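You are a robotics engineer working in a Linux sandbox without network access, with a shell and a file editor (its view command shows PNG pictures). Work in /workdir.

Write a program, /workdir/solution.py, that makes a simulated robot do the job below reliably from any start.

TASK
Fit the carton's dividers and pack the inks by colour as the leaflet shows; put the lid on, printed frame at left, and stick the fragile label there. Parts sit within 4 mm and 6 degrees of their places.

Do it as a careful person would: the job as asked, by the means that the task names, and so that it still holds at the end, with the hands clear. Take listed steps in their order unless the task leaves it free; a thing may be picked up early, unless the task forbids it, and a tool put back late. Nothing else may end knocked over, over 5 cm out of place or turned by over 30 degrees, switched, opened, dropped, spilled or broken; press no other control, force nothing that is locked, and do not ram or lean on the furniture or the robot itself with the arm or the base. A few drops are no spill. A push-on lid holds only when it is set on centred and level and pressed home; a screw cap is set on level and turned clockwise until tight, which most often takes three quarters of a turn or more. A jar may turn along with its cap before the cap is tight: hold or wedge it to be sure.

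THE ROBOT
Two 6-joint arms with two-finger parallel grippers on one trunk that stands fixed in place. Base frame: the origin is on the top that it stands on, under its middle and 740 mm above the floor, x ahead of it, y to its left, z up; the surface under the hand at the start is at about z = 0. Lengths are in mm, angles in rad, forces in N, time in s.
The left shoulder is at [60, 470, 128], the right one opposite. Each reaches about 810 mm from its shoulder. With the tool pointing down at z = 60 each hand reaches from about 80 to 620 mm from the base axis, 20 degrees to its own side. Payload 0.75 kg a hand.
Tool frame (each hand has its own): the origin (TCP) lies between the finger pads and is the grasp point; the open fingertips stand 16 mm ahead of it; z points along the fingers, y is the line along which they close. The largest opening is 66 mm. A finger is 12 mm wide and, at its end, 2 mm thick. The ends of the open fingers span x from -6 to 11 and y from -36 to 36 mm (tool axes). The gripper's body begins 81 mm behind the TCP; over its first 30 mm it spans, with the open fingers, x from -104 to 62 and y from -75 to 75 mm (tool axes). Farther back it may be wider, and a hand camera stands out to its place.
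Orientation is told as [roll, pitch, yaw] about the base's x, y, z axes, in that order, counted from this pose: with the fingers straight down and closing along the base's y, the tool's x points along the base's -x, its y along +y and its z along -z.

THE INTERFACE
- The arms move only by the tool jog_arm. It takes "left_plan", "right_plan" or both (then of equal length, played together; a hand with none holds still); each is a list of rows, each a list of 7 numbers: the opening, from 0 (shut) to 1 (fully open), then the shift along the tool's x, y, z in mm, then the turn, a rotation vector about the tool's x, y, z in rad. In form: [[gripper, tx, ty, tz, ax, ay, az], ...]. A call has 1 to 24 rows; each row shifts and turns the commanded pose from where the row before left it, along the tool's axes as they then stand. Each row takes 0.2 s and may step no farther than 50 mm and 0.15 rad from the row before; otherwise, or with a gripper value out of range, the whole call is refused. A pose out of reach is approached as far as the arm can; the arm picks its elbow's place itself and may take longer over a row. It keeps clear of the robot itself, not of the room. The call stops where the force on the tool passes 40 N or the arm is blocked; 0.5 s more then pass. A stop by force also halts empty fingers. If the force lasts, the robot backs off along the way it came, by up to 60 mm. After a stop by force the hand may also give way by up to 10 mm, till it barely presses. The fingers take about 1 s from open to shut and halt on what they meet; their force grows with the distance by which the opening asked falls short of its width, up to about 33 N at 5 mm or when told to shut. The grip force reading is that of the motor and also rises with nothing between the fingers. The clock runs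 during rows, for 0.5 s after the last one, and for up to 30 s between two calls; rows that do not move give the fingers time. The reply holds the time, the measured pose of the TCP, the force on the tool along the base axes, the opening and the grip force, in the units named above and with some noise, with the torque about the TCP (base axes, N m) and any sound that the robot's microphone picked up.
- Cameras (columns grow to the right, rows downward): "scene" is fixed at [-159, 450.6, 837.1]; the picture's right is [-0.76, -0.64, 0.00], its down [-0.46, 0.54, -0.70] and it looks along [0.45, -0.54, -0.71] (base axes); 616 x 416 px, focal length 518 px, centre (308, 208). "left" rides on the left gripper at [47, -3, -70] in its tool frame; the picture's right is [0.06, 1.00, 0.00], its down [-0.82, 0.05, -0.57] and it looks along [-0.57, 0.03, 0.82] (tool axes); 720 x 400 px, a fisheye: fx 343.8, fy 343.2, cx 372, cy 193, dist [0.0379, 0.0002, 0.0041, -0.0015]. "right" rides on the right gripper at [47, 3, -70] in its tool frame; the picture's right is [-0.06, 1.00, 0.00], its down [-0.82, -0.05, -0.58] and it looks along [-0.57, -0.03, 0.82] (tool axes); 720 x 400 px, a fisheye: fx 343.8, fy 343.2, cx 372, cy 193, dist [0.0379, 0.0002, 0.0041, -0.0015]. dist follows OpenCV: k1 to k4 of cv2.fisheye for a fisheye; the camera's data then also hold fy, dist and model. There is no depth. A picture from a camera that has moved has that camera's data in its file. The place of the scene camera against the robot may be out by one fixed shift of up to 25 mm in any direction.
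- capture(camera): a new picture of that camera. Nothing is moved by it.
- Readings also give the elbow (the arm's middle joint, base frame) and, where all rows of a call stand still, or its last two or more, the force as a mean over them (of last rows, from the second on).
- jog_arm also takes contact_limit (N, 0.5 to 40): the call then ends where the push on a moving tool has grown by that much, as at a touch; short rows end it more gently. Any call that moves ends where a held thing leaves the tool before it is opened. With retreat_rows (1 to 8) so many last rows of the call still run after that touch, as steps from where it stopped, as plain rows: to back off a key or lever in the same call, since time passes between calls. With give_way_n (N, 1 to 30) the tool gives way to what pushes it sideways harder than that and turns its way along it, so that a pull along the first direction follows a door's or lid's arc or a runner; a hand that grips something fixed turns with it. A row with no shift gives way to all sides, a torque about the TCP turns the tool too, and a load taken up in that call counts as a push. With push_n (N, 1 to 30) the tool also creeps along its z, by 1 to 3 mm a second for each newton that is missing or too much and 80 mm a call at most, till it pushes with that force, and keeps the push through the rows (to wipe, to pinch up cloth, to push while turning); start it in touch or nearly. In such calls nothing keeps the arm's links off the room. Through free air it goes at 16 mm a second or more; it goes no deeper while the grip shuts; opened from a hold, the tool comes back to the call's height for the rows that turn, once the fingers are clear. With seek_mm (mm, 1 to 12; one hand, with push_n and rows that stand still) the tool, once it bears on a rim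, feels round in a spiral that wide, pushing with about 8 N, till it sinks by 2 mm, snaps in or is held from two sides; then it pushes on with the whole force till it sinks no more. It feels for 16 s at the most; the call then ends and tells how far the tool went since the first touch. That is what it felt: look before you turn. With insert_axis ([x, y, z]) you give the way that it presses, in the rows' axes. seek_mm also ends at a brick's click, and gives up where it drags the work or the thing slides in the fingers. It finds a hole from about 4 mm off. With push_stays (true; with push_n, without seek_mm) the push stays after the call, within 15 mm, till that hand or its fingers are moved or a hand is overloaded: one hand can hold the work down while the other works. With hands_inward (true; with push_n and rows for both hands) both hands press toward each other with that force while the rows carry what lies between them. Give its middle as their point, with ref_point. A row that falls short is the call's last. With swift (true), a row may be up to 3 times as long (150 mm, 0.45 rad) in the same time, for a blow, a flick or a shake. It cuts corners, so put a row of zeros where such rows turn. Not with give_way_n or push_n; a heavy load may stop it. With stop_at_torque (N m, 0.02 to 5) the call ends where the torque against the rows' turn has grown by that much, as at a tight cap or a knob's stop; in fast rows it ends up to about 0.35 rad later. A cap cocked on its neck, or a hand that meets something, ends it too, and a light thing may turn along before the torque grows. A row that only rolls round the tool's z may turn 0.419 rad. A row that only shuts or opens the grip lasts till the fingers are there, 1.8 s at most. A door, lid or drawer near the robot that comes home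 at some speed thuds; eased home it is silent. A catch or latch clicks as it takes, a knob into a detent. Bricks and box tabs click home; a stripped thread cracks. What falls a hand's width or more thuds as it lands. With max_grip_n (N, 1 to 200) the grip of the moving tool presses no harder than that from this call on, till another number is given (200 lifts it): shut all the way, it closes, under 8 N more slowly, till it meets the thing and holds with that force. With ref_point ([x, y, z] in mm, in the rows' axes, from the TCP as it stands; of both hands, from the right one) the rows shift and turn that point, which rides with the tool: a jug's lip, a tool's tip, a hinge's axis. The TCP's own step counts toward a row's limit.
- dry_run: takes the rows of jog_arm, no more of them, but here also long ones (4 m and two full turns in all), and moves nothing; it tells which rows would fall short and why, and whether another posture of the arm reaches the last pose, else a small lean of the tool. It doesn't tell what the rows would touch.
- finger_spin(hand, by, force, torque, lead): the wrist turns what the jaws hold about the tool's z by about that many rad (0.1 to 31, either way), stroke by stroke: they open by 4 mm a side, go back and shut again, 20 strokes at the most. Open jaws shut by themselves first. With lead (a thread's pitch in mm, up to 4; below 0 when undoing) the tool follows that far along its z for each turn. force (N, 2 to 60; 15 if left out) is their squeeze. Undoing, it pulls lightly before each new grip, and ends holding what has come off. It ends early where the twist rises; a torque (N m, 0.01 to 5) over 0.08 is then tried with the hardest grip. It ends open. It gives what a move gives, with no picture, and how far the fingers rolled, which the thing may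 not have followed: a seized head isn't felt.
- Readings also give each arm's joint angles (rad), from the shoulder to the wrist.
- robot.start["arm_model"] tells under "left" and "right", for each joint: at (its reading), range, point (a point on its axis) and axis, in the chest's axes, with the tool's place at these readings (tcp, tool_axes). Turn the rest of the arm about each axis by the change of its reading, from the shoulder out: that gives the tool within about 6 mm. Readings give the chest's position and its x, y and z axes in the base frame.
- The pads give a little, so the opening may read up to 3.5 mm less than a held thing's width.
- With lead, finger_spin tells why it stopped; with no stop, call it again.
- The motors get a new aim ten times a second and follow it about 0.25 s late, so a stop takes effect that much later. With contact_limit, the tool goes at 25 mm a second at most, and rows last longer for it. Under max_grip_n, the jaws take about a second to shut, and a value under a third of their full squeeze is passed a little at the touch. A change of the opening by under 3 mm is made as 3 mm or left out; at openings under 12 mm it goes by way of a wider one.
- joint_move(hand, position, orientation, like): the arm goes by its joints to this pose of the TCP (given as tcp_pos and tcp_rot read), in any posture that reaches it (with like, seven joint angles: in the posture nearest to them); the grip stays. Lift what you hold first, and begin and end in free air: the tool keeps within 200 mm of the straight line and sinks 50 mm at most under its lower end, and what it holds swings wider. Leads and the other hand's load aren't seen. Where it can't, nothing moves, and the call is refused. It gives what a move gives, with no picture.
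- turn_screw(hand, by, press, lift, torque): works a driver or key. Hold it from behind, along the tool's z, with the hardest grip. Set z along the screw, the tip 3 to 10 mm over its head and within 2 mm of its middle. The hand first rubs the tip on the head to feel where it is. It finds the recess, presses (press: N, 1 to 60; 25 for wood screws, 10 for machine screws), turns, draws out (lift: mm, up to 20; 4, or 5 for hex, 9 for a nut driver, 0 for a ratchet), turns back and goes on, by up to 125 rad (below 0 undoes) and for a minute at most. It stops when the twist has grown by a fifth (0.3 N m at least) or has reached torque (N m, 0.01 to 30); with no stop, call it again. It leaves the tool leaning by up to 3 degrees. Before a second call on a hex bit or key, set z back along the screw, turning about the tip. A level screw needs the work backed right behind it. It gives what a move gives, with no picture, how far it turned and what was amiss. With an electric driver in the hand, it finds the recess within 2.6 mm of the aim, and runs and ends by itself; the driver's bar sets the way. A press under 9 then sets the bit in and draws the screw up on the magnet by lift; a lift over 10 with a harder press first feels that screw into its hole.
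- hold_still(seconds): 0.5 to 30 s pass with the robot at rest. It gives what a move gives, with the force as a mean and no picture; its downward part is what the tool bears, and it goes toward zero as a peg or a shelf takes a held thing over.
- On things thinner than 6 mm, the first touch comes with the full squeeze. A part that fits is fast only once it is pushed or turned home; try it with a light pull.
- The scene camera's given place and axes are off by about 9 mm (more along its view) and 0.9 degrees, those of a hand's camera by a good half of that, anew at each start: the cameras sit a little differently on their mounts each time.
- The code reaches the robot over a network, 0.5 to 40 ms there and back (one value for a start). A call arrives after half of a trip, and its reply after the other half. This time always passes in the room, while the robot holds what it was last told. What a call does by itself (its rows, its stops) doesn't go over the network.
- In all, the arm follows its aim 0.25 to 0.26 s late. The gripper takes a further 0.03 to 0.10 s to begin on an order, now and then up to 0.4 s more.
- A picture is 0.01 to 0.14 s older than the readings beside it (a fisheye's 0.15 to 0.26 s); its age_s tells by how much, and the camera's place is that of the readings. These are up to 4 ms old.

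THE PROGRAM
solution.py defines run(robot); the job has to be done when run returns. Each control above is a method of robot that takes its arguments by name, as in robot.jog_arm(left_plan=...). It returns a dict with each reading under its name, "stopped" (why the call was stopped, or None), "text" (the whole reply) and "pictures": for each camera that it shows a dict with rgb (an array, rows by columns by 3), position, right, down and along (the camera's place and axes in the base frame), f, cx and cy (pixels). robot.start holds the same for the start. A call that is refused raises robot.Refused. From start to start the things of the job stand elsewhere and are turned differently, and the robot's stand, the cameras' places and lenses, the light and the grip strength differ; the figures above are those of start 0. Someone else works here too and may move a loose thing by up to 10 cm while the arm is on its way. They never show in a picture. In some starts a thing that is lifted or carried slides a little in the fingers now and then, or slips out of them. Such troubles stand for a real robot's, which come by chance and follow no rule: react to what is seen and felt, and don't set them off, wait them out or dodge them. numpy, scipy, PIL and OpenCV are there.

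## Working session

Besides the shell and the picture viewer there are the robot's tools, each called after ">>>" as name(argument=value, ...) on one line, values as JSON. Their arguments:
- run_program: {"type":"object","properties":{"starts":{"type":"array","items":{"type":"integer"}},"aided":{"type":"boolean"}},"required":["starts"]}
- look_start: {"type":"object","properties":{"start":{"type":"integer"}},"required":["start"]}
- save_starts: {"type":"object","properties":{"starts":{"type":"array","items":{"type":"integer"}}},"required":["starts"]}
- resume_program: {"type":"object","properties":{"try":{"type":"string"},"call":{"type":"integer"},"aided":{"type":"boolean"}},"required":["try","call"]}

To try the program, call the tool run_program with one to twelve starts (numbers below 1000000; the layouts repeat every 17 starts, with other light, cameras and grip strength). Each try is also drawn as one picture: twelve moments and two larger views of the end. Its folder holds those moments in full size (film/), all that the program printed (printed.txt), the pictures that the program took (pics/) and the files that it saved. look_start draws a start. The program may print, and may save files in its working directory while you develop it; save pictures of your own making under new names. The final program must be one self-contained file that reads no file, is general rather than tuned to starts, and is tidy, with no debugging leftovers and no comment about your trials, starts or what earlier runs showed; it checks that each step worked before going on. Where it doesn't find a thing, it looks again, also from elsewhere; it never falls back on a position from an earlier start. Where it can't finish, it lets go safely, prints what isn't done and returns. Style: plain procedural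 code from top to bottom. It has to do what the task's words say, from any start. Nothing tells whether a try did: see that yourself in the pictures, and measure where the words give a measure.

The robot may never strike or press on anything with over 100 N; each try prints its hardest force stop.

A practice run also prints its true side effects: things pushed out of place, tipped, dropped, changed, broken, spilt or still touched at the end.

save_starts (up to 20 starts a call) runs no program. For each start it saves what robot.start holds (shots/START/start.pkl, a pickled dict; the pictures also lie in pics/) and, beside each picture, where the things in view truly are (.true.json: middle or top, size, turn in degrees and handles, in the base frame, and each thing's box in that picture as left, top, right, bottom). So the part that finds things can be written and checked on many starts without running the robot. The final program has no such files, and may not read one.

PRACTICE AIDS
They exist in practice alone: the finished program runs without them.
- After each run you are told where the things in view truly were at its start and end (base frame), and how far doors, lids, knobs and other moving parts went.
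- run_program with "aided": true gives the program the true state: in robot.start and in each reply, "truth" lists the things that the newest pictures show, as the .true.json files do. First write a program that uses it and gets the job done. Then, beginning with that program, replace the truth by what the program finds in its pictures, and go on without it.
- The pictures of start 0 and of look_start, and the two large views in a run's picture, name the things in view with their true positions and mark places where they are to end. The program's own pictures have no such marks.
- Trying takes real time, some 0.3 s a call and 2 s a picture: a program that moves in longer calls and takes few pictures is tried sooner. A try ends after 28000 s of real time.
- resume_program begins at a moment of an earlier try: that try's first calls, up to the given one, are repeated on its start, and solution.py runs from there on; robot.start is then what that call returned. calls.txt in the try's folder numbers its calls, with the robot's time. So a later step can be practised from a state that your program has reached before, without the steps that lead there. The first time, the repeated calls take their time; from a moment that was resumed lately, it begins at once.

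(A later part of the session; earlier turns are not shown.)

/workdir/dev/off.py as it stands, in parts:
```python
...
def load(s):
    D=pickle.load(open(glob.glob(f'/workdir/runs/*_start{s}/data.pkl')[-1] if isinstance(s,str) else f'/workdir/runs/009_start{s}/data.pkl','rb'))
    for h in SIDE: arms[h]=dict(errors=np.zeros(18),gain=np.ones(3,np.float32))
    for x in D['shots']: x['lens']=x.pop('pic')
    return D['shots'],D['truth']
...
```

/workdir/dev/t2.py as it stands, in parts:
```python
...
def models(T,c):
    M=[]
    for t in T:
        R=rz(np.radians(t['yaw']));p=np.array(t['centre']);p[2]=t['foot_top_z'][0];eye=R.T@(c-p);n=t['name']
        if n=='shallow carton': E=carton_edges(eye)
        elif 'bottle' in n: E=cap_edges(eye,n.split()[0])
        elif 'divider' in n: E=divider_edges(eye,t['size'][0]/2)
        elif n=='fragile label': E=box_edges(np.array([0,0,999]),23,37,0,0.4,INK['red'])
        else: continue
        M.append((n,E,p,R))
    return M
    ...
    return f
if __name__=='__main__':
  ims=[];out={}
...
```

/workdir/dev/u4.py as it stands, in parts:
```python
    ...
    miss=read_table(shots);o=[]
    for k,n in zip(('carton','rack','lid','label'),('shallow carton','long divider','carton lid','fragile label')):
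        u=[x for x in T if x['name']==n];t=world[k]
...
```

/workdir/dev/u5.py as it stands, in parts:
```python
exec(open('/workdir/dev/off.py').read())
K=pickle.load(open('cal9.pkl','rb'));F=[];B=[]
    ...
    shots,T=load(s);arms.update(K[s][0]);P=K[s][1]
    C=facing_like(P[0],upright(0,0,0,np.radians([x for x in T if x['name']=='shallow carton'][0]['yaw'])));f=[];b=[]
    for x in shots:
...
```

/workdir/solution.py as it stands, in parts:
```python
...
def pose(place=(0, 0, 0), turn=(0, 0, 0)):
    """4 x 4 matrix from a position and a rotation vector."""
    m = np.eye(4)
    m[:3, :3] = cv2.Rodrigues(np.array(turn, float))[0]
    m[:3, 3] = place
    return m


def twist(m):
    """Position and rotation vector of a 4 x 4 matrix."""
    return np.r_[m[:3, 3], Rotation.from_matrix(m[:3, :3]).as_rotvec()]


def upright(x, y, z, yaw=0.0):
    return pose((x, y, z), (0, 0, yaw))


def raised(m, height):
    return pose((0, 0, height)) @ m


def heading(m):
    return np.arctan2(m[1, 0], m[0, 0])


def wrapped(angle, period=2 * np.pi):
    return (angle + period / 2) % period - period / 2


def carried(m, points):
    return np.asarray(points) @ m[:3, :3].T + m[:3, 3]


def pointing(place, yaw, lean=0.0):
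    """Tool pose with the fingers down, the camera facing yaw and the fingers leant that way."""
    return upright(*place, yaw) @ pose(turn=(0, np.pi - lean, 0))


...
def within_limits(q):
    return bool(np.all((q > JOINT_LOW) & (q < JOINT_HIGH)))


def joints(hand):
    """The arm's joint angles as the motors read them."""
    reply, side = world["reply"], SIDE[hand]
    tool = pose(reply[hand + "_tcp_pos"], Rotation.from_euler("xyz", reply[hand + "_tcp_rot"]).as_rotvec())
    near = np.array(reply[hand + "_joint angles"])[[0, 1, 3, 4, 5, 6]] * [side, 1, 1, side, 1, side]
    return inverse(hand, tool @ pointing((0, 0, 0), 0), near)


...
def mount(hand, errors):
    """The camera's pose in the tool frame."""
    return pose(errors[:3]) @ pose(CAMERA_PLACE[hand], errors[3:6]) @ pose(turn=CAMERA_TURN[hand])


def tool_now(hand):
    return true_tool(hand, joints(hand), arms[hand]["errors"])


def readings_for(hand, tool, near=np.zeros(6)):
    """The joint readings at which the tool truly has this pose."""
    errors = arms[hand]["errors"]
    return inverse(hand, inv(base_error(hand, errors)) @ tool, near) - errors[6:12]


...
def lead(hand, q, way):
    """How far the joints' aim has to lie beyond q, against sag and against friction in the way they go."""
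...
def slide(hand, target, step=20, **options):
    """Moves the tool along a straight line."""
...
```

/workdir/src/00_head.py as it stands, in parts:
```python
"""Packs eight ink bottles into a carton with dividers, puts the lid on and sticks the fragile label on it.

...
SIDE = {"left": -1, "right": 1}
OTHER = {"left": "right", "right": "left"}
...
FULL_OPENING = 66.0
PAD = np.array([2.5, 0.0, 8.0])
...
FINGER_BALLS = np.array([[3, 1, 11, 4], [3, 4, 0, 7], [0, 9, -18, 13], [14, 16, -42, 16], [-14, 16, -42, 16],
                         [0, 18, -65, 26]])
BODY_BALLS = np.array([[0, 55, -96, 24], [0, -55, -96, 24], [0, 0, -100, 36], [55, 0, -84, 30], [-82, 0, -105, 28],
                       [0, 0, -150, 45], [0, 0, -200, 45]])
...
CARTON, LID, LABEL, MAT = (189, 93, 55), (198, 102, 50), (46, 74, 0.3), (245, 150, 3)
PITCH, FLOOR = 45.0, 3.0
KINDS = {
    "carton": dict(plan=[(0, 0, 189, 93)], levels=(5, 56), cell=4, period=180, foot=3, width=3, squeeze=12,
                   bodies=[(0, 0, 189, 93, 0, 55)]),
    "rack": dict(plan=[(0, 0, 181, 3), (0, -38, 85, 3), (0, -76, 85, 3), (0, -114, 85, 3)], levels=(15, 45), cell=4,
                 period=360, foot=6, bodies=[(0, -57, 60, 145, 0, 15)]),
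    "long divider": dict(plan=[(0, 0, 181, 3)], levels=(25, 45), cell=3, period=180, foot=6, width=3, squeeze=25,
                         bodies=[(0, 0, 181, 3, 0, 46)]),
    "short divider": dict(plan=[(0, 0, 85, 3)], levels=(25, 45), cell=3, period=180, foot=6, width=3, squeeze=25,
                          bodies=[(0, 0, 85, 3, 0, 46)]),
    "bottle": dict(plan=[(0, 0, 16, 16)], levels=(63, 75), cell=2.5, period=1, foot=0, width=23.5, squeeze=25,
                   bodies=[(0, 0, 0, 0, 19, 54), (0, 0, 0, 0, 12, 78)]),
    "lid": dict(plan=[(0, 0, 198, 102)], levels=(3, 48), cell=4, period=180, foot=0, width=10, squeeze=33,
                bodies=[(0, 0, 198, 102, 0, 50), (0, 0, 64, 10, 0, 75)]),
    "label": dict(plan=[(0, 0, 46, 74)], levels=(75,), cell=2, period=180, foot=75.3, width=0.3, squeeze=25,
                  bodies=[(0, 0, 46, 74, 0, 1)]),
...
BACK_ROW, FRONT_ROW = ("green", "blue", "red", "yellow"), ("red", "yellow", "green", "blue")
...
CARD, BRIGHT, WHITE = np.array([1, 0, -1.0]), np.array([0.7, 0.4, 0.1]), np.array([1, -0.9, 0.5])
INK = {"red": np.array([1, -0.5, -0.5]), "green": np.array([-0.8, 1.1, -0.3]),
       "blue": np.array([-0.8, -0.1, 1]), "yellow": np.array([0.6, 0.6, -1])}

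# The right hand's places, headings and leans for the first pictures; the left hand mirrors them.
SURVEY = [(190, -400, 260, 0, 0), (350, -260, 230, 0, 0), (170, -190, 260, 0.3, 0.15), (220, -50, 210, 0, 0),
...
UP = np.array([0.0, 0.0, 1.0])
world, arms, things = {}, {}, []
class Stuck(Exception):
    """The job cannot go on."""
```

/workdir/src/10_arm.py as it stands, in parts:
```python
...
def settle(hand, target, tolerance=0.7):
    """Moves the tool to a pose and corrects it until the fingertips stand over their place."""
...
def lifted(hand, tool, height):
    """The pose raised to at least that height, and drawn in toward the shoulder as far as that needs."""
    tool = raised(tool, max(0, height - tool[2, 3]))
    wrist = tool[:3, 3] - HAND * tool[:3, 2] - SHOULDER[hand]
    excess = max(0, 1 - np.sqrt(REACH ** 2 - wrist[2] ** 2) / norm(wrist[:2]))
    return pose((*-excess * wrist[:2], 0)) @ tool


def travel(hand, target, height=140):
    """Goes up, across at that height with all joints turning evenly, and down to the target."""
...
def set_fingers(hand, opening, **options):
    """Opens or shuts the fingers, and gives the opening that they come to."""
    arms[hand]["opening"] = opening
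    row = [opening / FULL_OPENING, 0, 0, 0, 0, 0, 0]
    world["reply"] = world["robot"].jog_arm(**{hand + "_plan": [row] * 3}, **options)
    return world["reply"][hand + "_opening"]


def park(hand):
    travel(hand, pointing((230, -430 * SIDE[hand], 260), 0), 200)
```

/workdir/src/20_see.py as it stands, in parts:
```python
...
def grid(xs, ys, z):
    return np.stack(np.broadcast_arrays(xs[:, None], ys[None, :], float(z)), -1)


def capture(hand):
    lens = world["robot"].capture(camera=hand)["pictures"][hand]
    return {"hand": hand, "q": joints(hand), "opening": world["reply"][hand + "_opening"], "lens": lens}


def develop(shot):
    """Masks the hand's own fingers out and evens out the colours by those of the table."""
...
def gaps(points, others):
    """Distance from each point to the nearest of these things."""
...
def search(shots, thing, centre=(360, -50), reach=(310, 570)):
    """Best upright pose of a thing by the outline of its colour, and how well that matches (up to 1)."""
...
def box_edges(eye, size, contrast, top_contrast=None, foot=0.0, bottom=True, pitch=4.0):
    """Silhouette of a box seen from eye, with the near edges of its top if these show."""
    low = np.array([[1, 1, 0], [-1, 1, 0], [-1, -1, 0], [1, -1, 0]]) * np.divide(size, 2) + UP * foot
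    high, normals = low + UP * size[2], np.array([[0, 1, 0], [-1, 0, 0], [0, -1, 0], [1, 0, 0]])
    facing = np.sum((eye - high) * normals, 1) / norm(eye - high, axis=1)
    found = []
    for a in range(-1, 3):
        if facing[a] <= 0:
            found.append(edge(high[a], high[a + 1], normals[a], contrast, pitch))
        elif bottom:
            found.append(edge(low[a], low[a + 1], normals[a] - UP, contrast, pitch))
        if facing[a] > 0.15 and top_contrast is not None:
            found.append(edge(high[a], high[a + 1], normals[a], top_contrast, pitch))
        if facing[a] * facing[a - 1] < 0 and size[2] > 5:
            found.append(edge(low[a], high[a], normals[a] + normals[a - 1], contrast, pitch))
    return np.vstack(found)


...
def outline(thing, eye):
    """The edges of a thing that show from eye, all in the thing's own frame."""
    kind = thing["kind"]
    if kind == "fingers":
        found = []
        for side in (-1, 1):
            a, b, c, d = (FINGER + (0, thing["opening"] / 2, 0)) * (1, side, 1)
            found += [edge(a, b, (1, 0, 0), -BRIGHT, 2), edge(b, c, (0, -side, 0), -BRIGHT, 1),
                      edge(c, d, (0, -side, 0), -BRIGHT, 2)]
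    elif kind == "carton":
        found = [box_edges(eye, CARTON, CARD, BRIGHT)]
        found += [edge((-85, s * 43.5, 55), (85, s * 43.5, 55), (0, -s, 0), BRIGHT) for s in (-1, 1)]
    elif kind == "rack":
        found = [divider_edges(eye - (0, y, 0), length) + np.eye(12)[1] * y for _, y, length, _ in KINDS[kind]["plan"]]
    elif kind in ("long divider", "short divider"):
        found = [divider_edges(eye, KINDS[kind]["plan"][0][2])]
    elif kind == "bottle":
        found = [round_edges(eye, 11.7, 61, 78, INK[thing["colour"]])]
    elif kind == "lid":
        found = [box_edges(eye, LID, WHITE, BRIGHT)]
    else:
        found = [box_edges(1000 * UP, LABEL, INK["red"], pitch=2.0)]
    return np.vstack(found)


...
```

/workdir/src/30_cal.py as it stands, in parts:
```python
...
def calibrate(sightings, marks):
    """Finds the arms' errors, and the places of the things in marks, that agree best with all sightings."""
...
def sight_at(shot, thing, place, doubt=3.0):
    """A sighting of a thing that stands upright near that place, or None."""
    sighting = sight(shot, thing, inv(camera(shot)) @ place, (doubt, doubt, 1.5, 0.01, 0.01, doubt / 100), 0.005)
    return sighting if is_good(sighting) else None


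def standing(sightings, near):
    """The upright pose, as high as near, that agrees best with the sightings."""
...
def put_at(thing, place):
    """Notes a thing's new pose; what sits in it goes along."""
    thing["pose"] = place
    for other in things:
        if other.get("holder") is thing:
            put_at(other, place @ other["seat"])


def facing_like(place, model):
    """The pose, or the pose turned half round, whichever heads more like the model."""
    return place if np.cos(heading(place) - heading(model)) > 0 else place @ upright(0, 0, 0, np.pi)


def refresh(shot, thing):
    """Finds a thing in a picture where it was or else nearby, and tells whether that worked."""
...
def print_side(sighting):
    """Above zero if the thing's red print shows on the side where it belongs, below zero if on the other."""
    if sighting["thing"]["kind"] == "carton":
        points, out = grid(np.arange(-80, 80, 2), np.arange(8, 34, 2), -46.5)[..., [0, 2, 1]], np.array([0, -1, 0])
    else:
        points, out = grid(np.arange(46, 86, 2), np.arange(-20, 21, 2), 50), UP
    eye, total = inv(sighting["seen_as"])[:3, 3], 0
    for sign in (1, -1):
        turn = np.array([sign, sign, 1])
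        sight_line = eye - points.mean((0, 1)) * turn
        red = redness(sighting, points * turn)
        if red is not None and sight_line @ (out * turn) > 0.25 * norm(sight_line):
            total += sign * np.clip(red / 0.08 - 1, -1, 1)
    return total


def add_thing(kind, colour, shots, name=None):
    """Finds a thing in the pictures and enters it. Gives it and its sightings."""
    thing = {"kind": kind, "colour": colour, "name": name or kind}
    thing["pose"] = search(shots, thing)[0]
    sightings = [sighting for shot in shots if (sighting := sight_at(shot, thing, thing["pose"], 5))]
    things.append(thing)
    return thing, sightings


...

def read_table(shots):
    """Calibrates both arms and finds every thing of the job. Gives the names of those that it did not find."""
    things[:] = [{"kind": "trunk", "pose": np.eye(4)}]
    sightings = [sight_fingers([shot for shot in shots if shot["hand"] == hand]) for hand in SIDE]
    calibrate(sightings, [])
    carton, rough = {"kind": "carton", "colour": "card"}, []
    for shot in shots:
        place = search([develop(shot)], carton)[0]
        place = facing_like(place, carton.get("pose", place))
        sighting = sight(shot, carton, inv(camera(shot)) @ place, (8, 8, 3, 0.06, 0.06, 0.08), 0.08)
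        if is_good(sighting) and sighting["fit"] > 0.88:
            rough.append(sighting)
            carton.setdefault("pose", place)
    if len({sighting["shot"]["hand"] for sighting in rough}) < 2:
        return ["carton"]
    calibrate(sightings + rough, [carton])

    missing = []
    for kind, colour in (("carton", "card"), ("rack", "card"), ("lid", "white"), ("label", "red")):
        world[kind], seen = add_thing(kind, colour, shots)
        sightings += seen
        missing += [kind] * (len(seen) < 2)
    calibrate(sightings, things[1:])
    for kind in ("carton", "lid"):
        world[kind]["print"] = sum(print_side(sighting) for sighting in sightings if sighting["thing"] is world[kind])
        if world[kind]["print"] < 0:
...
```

```bash
cd /workdir/src && python3 - <<'EOF'
s=open('00_head.py').read()
i=s.index("# The right hand's places");j=s.index("UP = np")
s=s[:i]+'''# Places, headings and leans of the hands for the first pictures.
SURVEY = {"left": [(190, 400, 260, 0, 0), (350, 280, 230, 0, 0), (170, 190, 260, -0.3, 0.15), (220, 50, 210, 0, 0),
                   (330, 60, 220, 1.4, 0), (300, 220, 230, -1.57, 0.1), (400, 130, 200, -2.5, 0), (300, 270, 180, -1.45, 0.7)],
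          "right": [(190, -400, 260, 0, 0), (390, -470, 230, 0, 0), (330, -330, 260, -1.4, 0), (350, -230, 230, 0, 0),
                    (170, -190, 260, 0.3, 0.15), (220, -50, 210, 0, 0), (330, -60, 220, -1.4, 0), (300, -220, 230, 1.57, 0.1),
                    (400, -130, 200, 2.5, 0), (400, -330, 230, 2.7, 0), (300, -470, 250, 2.6, 0), (300, -270, 180, 1.45, 0.7)]}
'''+s[j:]
open('00_head.py','w').write(s)
s=open('20_see.py').read()
s=s.replace("found = [box_edges(eye, LID, WHITE, BRIGHT)]","found = [box_edges(eye, LID, WHITE, BRIGHT), box_edges(eye, (64, 10, 7.5), -BRIGHT, foot=67.5, pitch=2.0)]")
s=s.replace("and size[2] > 5:","and size[2] > 10:")
open('20_see.py','w').write(s)
s=open('30_cal.py').read()
s=s.replace("grid(np.arange(-80, 80, 2), np.arange(8, 34, 2), -46.5)","grid(np.arange(-84, 80, 1.5), np.arange(6, 30, 1.5), -46.5)").replace("> 0.25 * norm(sight_line)","> 0.2 * norm(sight_line)").replace("np.clip(red / 0.08 - 1, -1, 1)","np.clip(red / 0.04 - 2, -1, 1)")
i=s.index("def add_thing");j=s.index("def read_table")
s=s[:i]+'''def add_things(kind, colour, count, shots):
    """Enters the things of a kind that the pictures show best, and gives their sightings."""
    known, tried = len(things), []
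    while len(tried) < count + 2 and sum(len(seen) > 3 for _, seen in tried) < count:
        thing = {"kind": kind, "colour": colour, "name": colour + " ink" if kind == "bottle" else kind}
        thing["pose"] = search(shots, thing)[0]
        seen = [sight_at(shot, thing, thing["pose"], 5) for shot in shots]
        tried.append((thing, [sighting for sighting in seen if sighting and sighting["fit"] > 0.85]))
        things.append(thing)
    world.setdefault("dbg", []).append([len(t[1]) for t in tried])
    best = [(thing, seen) for thing, seen in sorted(tried, key=lambda pair: -len(pair[1]))[:count] if seen]
    things[known:] = [thing for thing, _ in best]
    if len(best) < count:
        raise Stuck("not found: " + tried[0][0]["name"])
    for thing, seen in best:
        thing["pose"] = standing(seen, thing["pose"])
    return [sighting for _, seen in best for sighting in seen]


def take_pictures(shift):
    shots = []
    for hand, side in SIDE.items():
        for x, y, z, yaw, lean in SURVEY[hand]:
            travel(hand, pointing((x + shift, y - side * shift, z), yaw - side * shift / 100, lean))
            shots.append(capture(hand))
        park(hand)
    return shots


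'''+s[j:]
s=s.replace(''' finds every thing of the job. Gives the names of those that it did not find."""''',''' finds every thing of the job."""''').replace('''        return ["carton"]
''','''        raise Stuck("not found: carton")
''')
i=s.index("    missing = []")
s=s[:i]+'''    for kind, colour in (("carton", "card"), ("rack", "card"), ("label", "red"), ("lid", "white")):
        sightings += add_things(kind, colour, 1, shots)
        world[kind] = things[-1]
    calibrate(sightings, things[1:])
    for thing in (world["carton"], world["lid"]):
        thing["print"] = sum(print_side(sighting) for sighting in sightings if sighting["thing"] is thing)
        if thing["print"] < 0:
            thing["pose"] = thing["pose"] @ upright(0, 0, 0, np.pi)
    world["label"]["pose"] = facing_like(world["label"]["pose"], upright(0, 0, 0, -np.pi / 2))
    things.append({"kind": "feeder", "pose": world["label"]["pose"] @ upright(0, 46, -KINDS["label"]["foot"])})
    for _, y, length, _ in KINDS["rack"]["plan"]:
        kind = "long divider" if length > 100 else "short divider"
        things.append({"kind": kind, "name": kind, "colour": "card", "pose": world["rack"]["pose"] @ upright(0, y, 0)})
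    for colour in INK:
        add_things("bottle", colour, 2, shots)
    world["mat"] = search(shots, {"kind": "mat", "colour": "navy"}, world["carton"]["pose"][:2, 3], (200, 300))[0]
'''
open('30_cal.py','w').write(s)
EOF
cat > 40_plan.py <<'EOF'


# ---------------------------------------------------------------- choosing grips and viewpoints

def comfort(hand, tool, opening, others, rise=0):
    """How well a tool pose suits: the room round the hand, less marks for strain. Far below zero if it won't do."""
    q, above = readings_for(hand, tool), readings_for(hand, raised(tool, rise))
    if not (within_limits(q) and within_limits(above)):
        return -1000
    fingers = FINGER_BALLS + (0, opening / 2, 0, 0)
    balls = np.vstack([fingers, fingers * (1, -1, 1, 1), BODY_BALLS])
    centres, radii = carried(tool, balls[:, :3]), balls[:, 3]
    room = min(np.min(gaps(centres, others) - radii), np.min(centres[:, 2] - radii))
    beyond = np.max(centres[:, 0] + radii - 0.4 * centres[:, 2] - FAR_EDGE)
    strain = 12 * max(0, 0.9 - above[2]) + 15 * max(0, 0.45 - abs(q[4])) + 0.3 * abs(q[5]) + 2 * abs(q[3])
    return min(room, 12) - 100 * (room < 0) - np.clip(beyond / 4, 0, 12) - strain


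def gripping(point, yaw, lean):
    """Tool pose with the middle of the pads at that point."""
    return pointing(point, yaw, lean) @ pose(-PAD)


def grips(kind):
    """The ways to take a thing: tool poses in its own frame, each with a mark for how awkward it is."""
    both = (0, np.pi)
    if kind == "bottle":
        return [(gripping((0, 0, 70), 0, lean), 8 * lean) for lean in (0, 0.2, 0.4, 0.6)]
    if kind == "long divider":
        return [(gripping((0, 0, 38), 0, lean), 8 * abs(lean)) for lean in (0, 0.3, 0.6)]
    if kind == "short divider":
        return [(gripping((x, 0, 39), 0, lean), 8 * lean) for x in (-21, 21) for lean in (0, 0.3, 0.6)]
    if kind == "lid":
        return [(gripping((x, 0, 70), yaw, lean), 8 * lean + abs(x) / 4)
                for x in (0, -16, 16) for yaw in both for lean in (0, 0.25, 0.5, 0.75)]
    return [(gripping((0, y, 47), yaw, lean), 8 * lean) for y in (-45, 45) for yaw in both for lean in (0, 0.3, 0.6)]


def alike(kind, place):
    """All poses in which a thing looks the same as in this one."""
    count = 18 if kind == "bottle" else 2 if "divider" in kind else 1
    return [place @ upright(0, 0, 0, 2 * np.pi * k / count) for k in range(count)]


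def choose(thing, goal, hands=tuple(SIDE)):
    """The best hand and grip for taking a thing to a goal, with the poses that the thing has at both ends."""
    kind, best = thing["kind"], {"mark": -50}
    others = [other for other in things if other is not thing and other.get("holder") is not thing]
    for hand in hands:
        for grip, awkward in grips(kind):
            ends = [max(((comfort(hand, place @ grip, KINDS[kind]["width"] + play, others, rise), k, place)
                         for k, place in enumerate(alike(kind, end))))
                    for end, play, rise in ((thing["pose"], 26, KINDS[kind]["rise"][0]), (goal, 10, KINDS[kind]["rise"][1]))]
            mark = ends[0][0] + ends[1][0] - awkward
            if mark > best["mark"]:
                best = {"mark": mark, "hand": hand, "grip": grip, "from": ends[0][2], "to": ends[1][2]}
    return best if "hand" in best else None


def viewpoints(hand, point, distance, yaw):
    """Tool poses from which the camera sees a point between the open fingers; those heading most like yaw first."""
    found = []
    for turn in np.radians(np.arange(-180, 180, 20)):
        for lean in (0, 0.25, 0.5):
            tool = pointing(point, yaw + turn, lean)
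            seen = carried(mount(hand, arms[hand]["errors"]), distance * np.array([0, -0.1, 1]))
            tool = tool @ pose(-seen)
            mark = comfort(hand, tool, FULL_OPENING, things, 10) - 5 * abs(turn) - 14 * lean
            found.append((mark, len(found), tool))
    return [tool for mark, _, tool in sorted(found, reverse=True) if mark > -50]


def look_at(hand, thing, yaw=None):
    """Finds a thing anew from close by; failing that, from farther off and from other sides."""
    kind = KINDS[thing["kind"]]
    point = carried(thing["pose"], UP * kind["bodies"][-1][5] * 0.8)
    yaw = heading(tool_now(hand)) + np.pi if yaw is None else yaw
    arms[hand]["opening"] = FULL_OPENING
    for distance, turn in ((kind["view"], 0), (290, 0), (290, 1.6), (330, -1.6), (330, np.pi)):
        for tool in viewpoints(hand, point, distance, yaw + turn)[:1]:
            travel(hand, tool)
            if refresh(develop(capture(hand)), thing):
                return
    raise Stuck("lost sight of the " + thing["name"])


# ---------------------------------------------------------------- taking and putting

def take(thing, goal):
    """Grips a thing so that it can be brought to a goal. Gives the plan, with the thing's pose in the tool frame."""
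    kind = KINDS[thing["kind"]]
    for _ in range(4):
        plan = choose(thing, goal())
        if not plan:
            raise Stuck("no grip reaches the " + thing["name"])
        hand, before = plan["hand"], thing["pose"]
        use(hand)
        look_at(hand, thing, heading(plan["from"] @ plan["grip"]) + np.pi)
        if norm((thing["pose"] - before)[:3, 3]) > 10:
            continue
        place = pose((thing["pose"] - before)[:3, 3]) @ plan["from"] if thing["kind"] == "bottle" else facing_like(thing["pose"], plan["from"])
        target = place @ plan["grip"]
        arms[hand]["opening"] = kind["width"] + 24
        travel(hand, raised(target, 24), min(140, tool_now(hand)[2, 3]))
        if slide(hand, raised(target, 8), contact_limit=12) and settle(hand, target, 1.0):
            tool = tool_now(hand)
            width = set_fingers(hand, 0, max_grip_n=kind["squeeze"])
            log("take", thing["name"], hand, width, twist(inv(target) @ tool)[:3], twist(inv(target) @ tool_now(hand))[:3])
            if max(kind["width"] - 4, 0.8) < width < kind["width"] + 2.5:
                slip = twist(inv(target) @ tool) * (1, 0, 1, 0, 1, 0)
                return dict(plan, held=inv(plan["grip"] @ pose(slip[:3], slip[3:])), thing=thing)
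        set_fingers(hand, kind["width"] + 24)
        slide(hand, lifted(hand, tool_now(hand), target[2, 3] + 40))
    raise Stuck("could not grip the " + thing["name"])


def let_go(hand, kind):
    set_fingers(hand, KINDS[kind]["width"] + 10)
    slide(hand, raised(tool_now(hand), 26))


def use(hand):
    """Makes room for a hand by parking the other one."""
    if tool_now(OTHER[hand])[1, 3] * SIDE[hand] < 400:
        park(OTHER[hand])


def fit_in(thing, seat):
    """Brings a thing to its seat in the carton."""
    carton, kind = world["carton"], KINDS[thing["kind"]]
    for _ in range(4):
        hand = choose(thing, carton["pose"] @ seat)["hand"]
        if carton.get("seen by") != hand:
            use(hand)
            look_at(hand, carton)
        plan = take(thing, lambda: carton["pose"] @ seat)
        hand = plan["hand"]
        slide(hand, raised(tool_now(hand), kind["rise"][0]), 12)
        probe(hand, plan, "lifted")
        target = plan["to"] @ inv(plan["held"])
        entry = kind["rise"][1]
        ok = travel(hand, raised(target, entry), plan["grip"][2, 3] + 92)
        probe(hand, plan, "over")
        settle(hand, raised(target, entry - 7))
        e0 = twist(inv(raised(target, entry - 7)) @ tool_now(hand))
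        ok2 = slide(hand, raised(target, -3), 8, free=False, contact_limit=10)
        e1 = tool_now(hand)[:3, 3] - target[:3, 3]
        log("put", thing["name"], ok, ok2, e0[:3], e1, world["reply"][hand + "_wrist_force"], world["reply"][hand + "_opening"])
        let_go(hand, thing["kind"])
        thing.update(holder=carton, seat=seat)
        look_at(hand, carton)
        carton["seen by"] = hand
        probe(hand, plan, "done")
        return


def carton_goal():
    """Where the carton is to stand: on the mat, its print toward the robot, clear of things and in reach of both arms."""
    carton, (mat_x, mat_y) = world["carton"], world["mat"][:2, 3]
    rim = grid(np.linspace(-95, 95, 9), np.linspace(-47, 47, 5), 0)
    others = [other for other in things if other is not carton]
    places = [upright(mat_x + x, mat_y + y, 3, -np.pi / 2) for x in range(-35, 36, 5) for y in range(-80, 81, 5)]
    return max(places, key=lambda place: 6 * min(gaps(carried(place, rim), others).min(), 30) - norm(place[:2, 3] - (260, -15)))


def turn_carton():
    carton = world["carton"]
    goal = carton_goal()
    plan = take(carton, lambda: goal)
    hand, target = plan["hand"], goal @ inv(plan["held"])
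    slide(hand, raised(tool_now(hand), 10), 8)
    probe(hand, plan, "lifted")
    travel(hand, raised(target, 10), 47 + 95)
    probe(hand, plan, "over")
    slide(hand, raised(target, -2), 8, free=False, contact_limit=10)
    let_go(hand, "carton")
    put_at(carton, goal)
    look_at(hand, carton)
    carton["seen by"] = hand
    probe(hand, plan, "done")
EOF
cat > 90_run.py <<'EOF'


def pack():
    read_table(take_pictures(0))
    log("survey", world["dbg"], world["carton"]["print"], world["lid"]["print"])
    checkpoint("survey")
    turn_carton()
    long, *shorts = [thing for thing in things if "divider" in thing["kind"]]
    fit_in(long, upright(0, 0, FLOOR))
    for short, x in zip(shorts, (PITCH, 0, -PITCH)):
        fit_in(short, upright(x, 0, FLOOR, np.pi / 2))
    checkpoint("dividers")
    for row, y in ((BACK_ROW, 0.5), (FRONT_ROW, -0.5)):
        for k in (3, 2, 1, 0):
            loose = [thing for thing in things if thing["kind"] == "bottle" and thing["colour"] == row[k] and "holder" not in thing]
            fit_in(loose[0], upright((k - 1.5) * PITCH, y * PITCH, FLOOR))
    checkpoint("bottles")
    fit_in(world["lid"], upright(0, 0, FLOOR + 78 - 47))
    checkpoint("lid")
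    for hand in SIDE:
        park(hand)


def run(robot):
    dev_start(robot)
    world.update(robot=robot, reply=robot.start)
    for hand in SIDE:
        arms[hand] = {"errors": np.zeros(18), "way": np.zeros(6), "opening": FULL_OPENING, "gain": np.float32(1)}
        arms[hand]["aim"] = joints(hand) + lead(hand, joints(hand), 0)
    for hand in SIDE:
        park(hand)
    try:
        pack()
    except Stuck as trouble:
        print("Not done:", trouble)
EOF
cat > 95_dev.py <<'EOF'


# ---- DEV ONLY
import pickle, signal, time
def dev_start(robot):
    signal.alarm(4000)
    np.set_printoptions(precision=1, suppress=True, linewidth=200)
    world["calls"] = 0
def log(*a):
    with open("log.txt", "a") as f:
        print("%5.0f" % world["reply"].get("clock", 0), *a, file=f)
def checkpoint(name):
    log("CHECK", name)
    pickle.dump(({k: v for k, v in world.items() if k != "robot"}, arms, things), open("state_%s.pkl" % name, "wb"))
NAMES = {"carton": "shallow carton", "lid": "carton lid", "label": "fragile label"}
def probe(hand, plan, tag):
    if not world["robot"].start.get("truth"):
        return
    thing = plan["thing"]
    T = world["robot"].capture(camera="scene").get("truth") or []
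    T = T + (world["robot"].capture(camera=hand).get("truth") or [])
    est = thing["pose"] if tag == "done" else tool_now(hand) @ plan["held"]
    name = NAMES.get(thing["kind"], thing["name"])
    U = [t for t in T if t["name"].startswith(name)]
    C = [t for t in T if t["name"] == "shallow carton"]
    if not U:
        return log("   ", tag, "not in view")
    u = min(U, key=lambda t: norm(carried(est, UP * t["size"][2] / 2) - t["centre"]))
    d = u["centre"] - carried(est, UP * u["size"][2] / 2)
    c = C[0]["centre"] - carried(world["carton"]["pose"], UP * 27.5) if C else np.zeros(3)
    log("   ", tag, "true-est", d, "yaw %.0f" % (0 if "ink" in name else wrapped(u["yaw"] - np.degrees(heading(est)), 180)), "tilt", u["tilt"], "| carton", c)
EOF
python3 - <<'EOF'
s=open('00_head.py').read()
for k,r,v in(('"carton": dict(','(10, 10)',250),('"long divider": dict(','(20, 62)',200),('"short divider": dict(','(20, 62)',170),('"bottle": dict(','(10, 62)',160),('"lid": dict(','(10, 58)',250),('"label": dict(','(10, 10)',160)):
    s=s.replace(k,k+'rise=%s, view=%d, '%(r,v))
s=s.replace("PITCH, FLOOR = 45.0, 3.0","PITCH, FLOOR = 45.0, 3.0\nFAR_EDGE = 560.0")
open('00_head.py','w').write(s)
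EOF
cat > ../dev/build.sh <<'EOF'
#!/bin/sh
cd /workdir; cat src/[0-9]*.py > solution.py; python3 -c "import ast;ast.parse(open('solution.py').read())"; wc -l solution.py
EOF
chmod +x ../dev/build.sh; ../dev/build.sh
cat > /workdir/dev/u6.py <<'EOF'
exec(open('/workdir/dev/off.py').read())
exec(open('/workdir/src/40_plan.py').read())
import json
def layout(s):
    T={}
    for f in glob.glob(f'/workdir/shots/{s}/pics/*.true.json'):
        for t in json.load(open(f))['things']: T[t['name'],tuple(t['centre'])]=t
    things[:]=[dict(kind='trunk',pose=np.eye(4))];world.clear()
    for t in T.values():
        n=t['name'];P=upright(*t['centre'][:2],t['foot_top_z'][0],np.radians(t['yaw']))
        k={'shallow carton':'carton','carton lid':'lid','fragile label':'label'}.get(n,'bottle' if 'ink' in n else n)
        if k in KINDS: things.append(dict(kind=k,name=n,colour=n.split()[0],pose=P));world[k]=things[-1]
    L=world['long divider']['pose'];things.append(dict(kind='rack',pose=L));world['mat']=upright(L[0,3]-72,L[1,3]-250,0)
    things.append(dict(kind='feeder',pose=world['label']['pose']@upright(0,46,-75)))
    for h in SIDE: arms[h]=dict(errors=np.zeros(18))
def d(p): return 'NONE' if not p else '%s%.0f/%.1f'%(p['hand'][0],p['mark'],np.arccos(-p['grip'][2,2]))
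if __name__=='__main__':
  for s in range(17):
    try: layout(s)
    except KeyError as e: print(s,'no',e);continue
    c=world['carton'];g=carton_goal();o=[d(choose(c,g))];put_at(c,g)
    def go(t,seat):
        o.append(d(choose(t,g@seat)));t.update(holder=c,seat=seat,pose=g@seat)
    go(world['long divider'],upright(0,0,3))
    for t,x in zip([t for t in things if t['kind']=='short divider'],(45,0,-45)): go(t,upright(x,0,3,np.pi/2))
    o.append('|')
    for row,y in((BACK_ROW,.5),(FRONT_ROW,-.5)):
        for k in(3,2,1,0):
            L=[t for t in things if t['kind']=='bottle' and t['colour']==row[k] and 'holder' not in t]
            if L: go(L[0],upright((k-1.5)*45,y*45,3))
    o.append('|')
    if 'lid' in world: go(world['lid'],upright(0,0,34))
    print(s,g[:2,3],*o)
EOF
cd ../dev; time python3 u6.py
```

```text
939 solution.py
0 [265. -15.] r24/0.0 NONE NONE NONE NONE | r23/0.0 r23/0.0 r22/0.0 r20/0.2 r23/0.0 r23/0.0 r23/0.0 r21/0.2 | l11/0.0
1 [280. -20.] r23/0.0 NONE NONE NONE NONE | r23/0.0 r23/0.0 r22/0.0 r20/0.2 r23/0.0 r23/0.0 r23/0.0 r21/0.2 | l21/0.3
2 [265. -35.] r24/0.0 NONE NONE NONE NONE | r23/0.0 r23/0.0 r23/0.0 r21/0.2 r23/0.0 r23/0.0 r23/0.0 r21/0.0 | l16/0.3
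3 [265. -15.] r24/0.0 NONE NONE NONE NONE | r23/0.0 r23/0.0 r22/0.0 l23/0.0 r23/0.0 l21/0.2 r23/0.0 r21/0.2 | l20/0.0
4 [270. -15.] r24/0.0 NONE NONE NONE NONE | r23/0.0 r23/0.0 r22/0.0 l23/0.0 r23/0.0 l21/0.2 r23/0.0 r21/0.2 | l21/0.0
5 [265. -35.] r24/0.0 NONE NONE NONE NONE | r23/0.0 r23/0.0 r23/0.0 r21/0.2 r23/0.0 r23/0.0 r23/0.0 r21/0.0 | NONE
6 [275. -15.] l24/0.0 NONE NONE NONE NONE | r23/0.0 r23/0.0 r22/0.0 r19/0.2 r23/0.0 r23/0.0 r23/0.0 l21/0.2 | l21/0.0
7 [260. -10.] l23/0.0 NONE NONE NONE NONE | r23/0.0 r23/0.0 r22/0.0 r20/0.2 r23/0.0 r23/0.0 r23/0.0 r21/0.2 | l23/0.0
8 [275. -10.] r24/0.0 NONE NONE NONE NONE | r23/0.0 r23/0.0 r21/0.2 r20/0.2 r23/0.0 r23/0.0 r23/0.0 r21/0.2 | l22/0.0
9 [265. -15.] l24/0.0 NONE NONE NONE NONE | r23/0.0 r23/0.0 r21/0.2 r21/0.2 r23/0.0 r23/0.0 r23/0.0 r21/0.2 | l19/0.3
10 [265. -10.] r24/0.0 NONE NONE NONE NONE | r23/0.0 r23/0.0 r22/0.0 r20/0.2 r23/0.0 r23/0.0 r23/0.0 r21/0.2 | l22/0.0
11 [265. -15.] r23/0.0 NONE NONE NONE NONE | r23/0.0 r23/0.0 r22/0.0 r21/0.2 r23/0.0 r23/0.0 r23/0.0 r21/0.2 | l22/0.0
12 [265. -15.] r24/0.0 NONE NONE NONE NONE | r23/0.0 r23/0.0 r22/0.0 r21/0.2 r23/0.0 r23/0.0 r23/0.0 r21/0.2 | l17/0.0
13 [265. -35.] r23/0.0 NONE NONE NONE NONE | r23/0.0 r23/0.0 r23/0.0 r20/0.2 r23/0.0 r23/0.0 r23/0.0 r21/0.0 | NONE
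14 [265. -10.] l23/0.0 NONE NONE NONE NONE | r23/0.0 r23/0.0 l23/0.0 r20/0.2 r23/0.0 l22/0.0 r23/0.0 r21/0.2 | l22/0.0
15 [275.   5.] r24/0.0 NONE NONE NONE NONE | r23/0.0 r23/0.0 r21/0.2 l23/0.0 r23/0.0 r23/0.0 r22/0.0 l23/0.0 | l23/0.0
16 [260. -15.] l23/0.0 NONE NONE NONE NONE | r23/0.0 r23/0.0 r23/0.0 r21/0.2 r23/0.0 r23/0.0 r23/0.0 l22/0.0 | l22/0.0
real	0m27.661s
user	0m27.534s
sys	0m0.116s
```

```bash
cd /workdir; ls; ls src dev; wc -l src/*
```

```text
dev
pics
runs
shots
solution.py
src
start0
view
dev:
__pycache__
base.py
build.sh
cal9.pkl
chk.py
fing.pkl
fits.pkl
fk0.py
mont.py
off.py
overview.py
rec.py
t1.py
t2.py
t3.py
t4.py
t5.py
t6.py
t7.py
t8.py
t9.py
u1.py
u2.py
u3.py
u4.py
u5.py
u6.py
vis.py

src:
00_head.py
10_arm.py
20_see.py
30_cal.py
40_plan.py
90_run.py
95_dev.py
   89 src/00_head.py
  188 src/10_arm.py
  235 src/20_see.py
  181 src/30_cal.py
  180 src/40_plan.py
   35 src/90_run.py
   31 src/95_dev.py
  939 total
```

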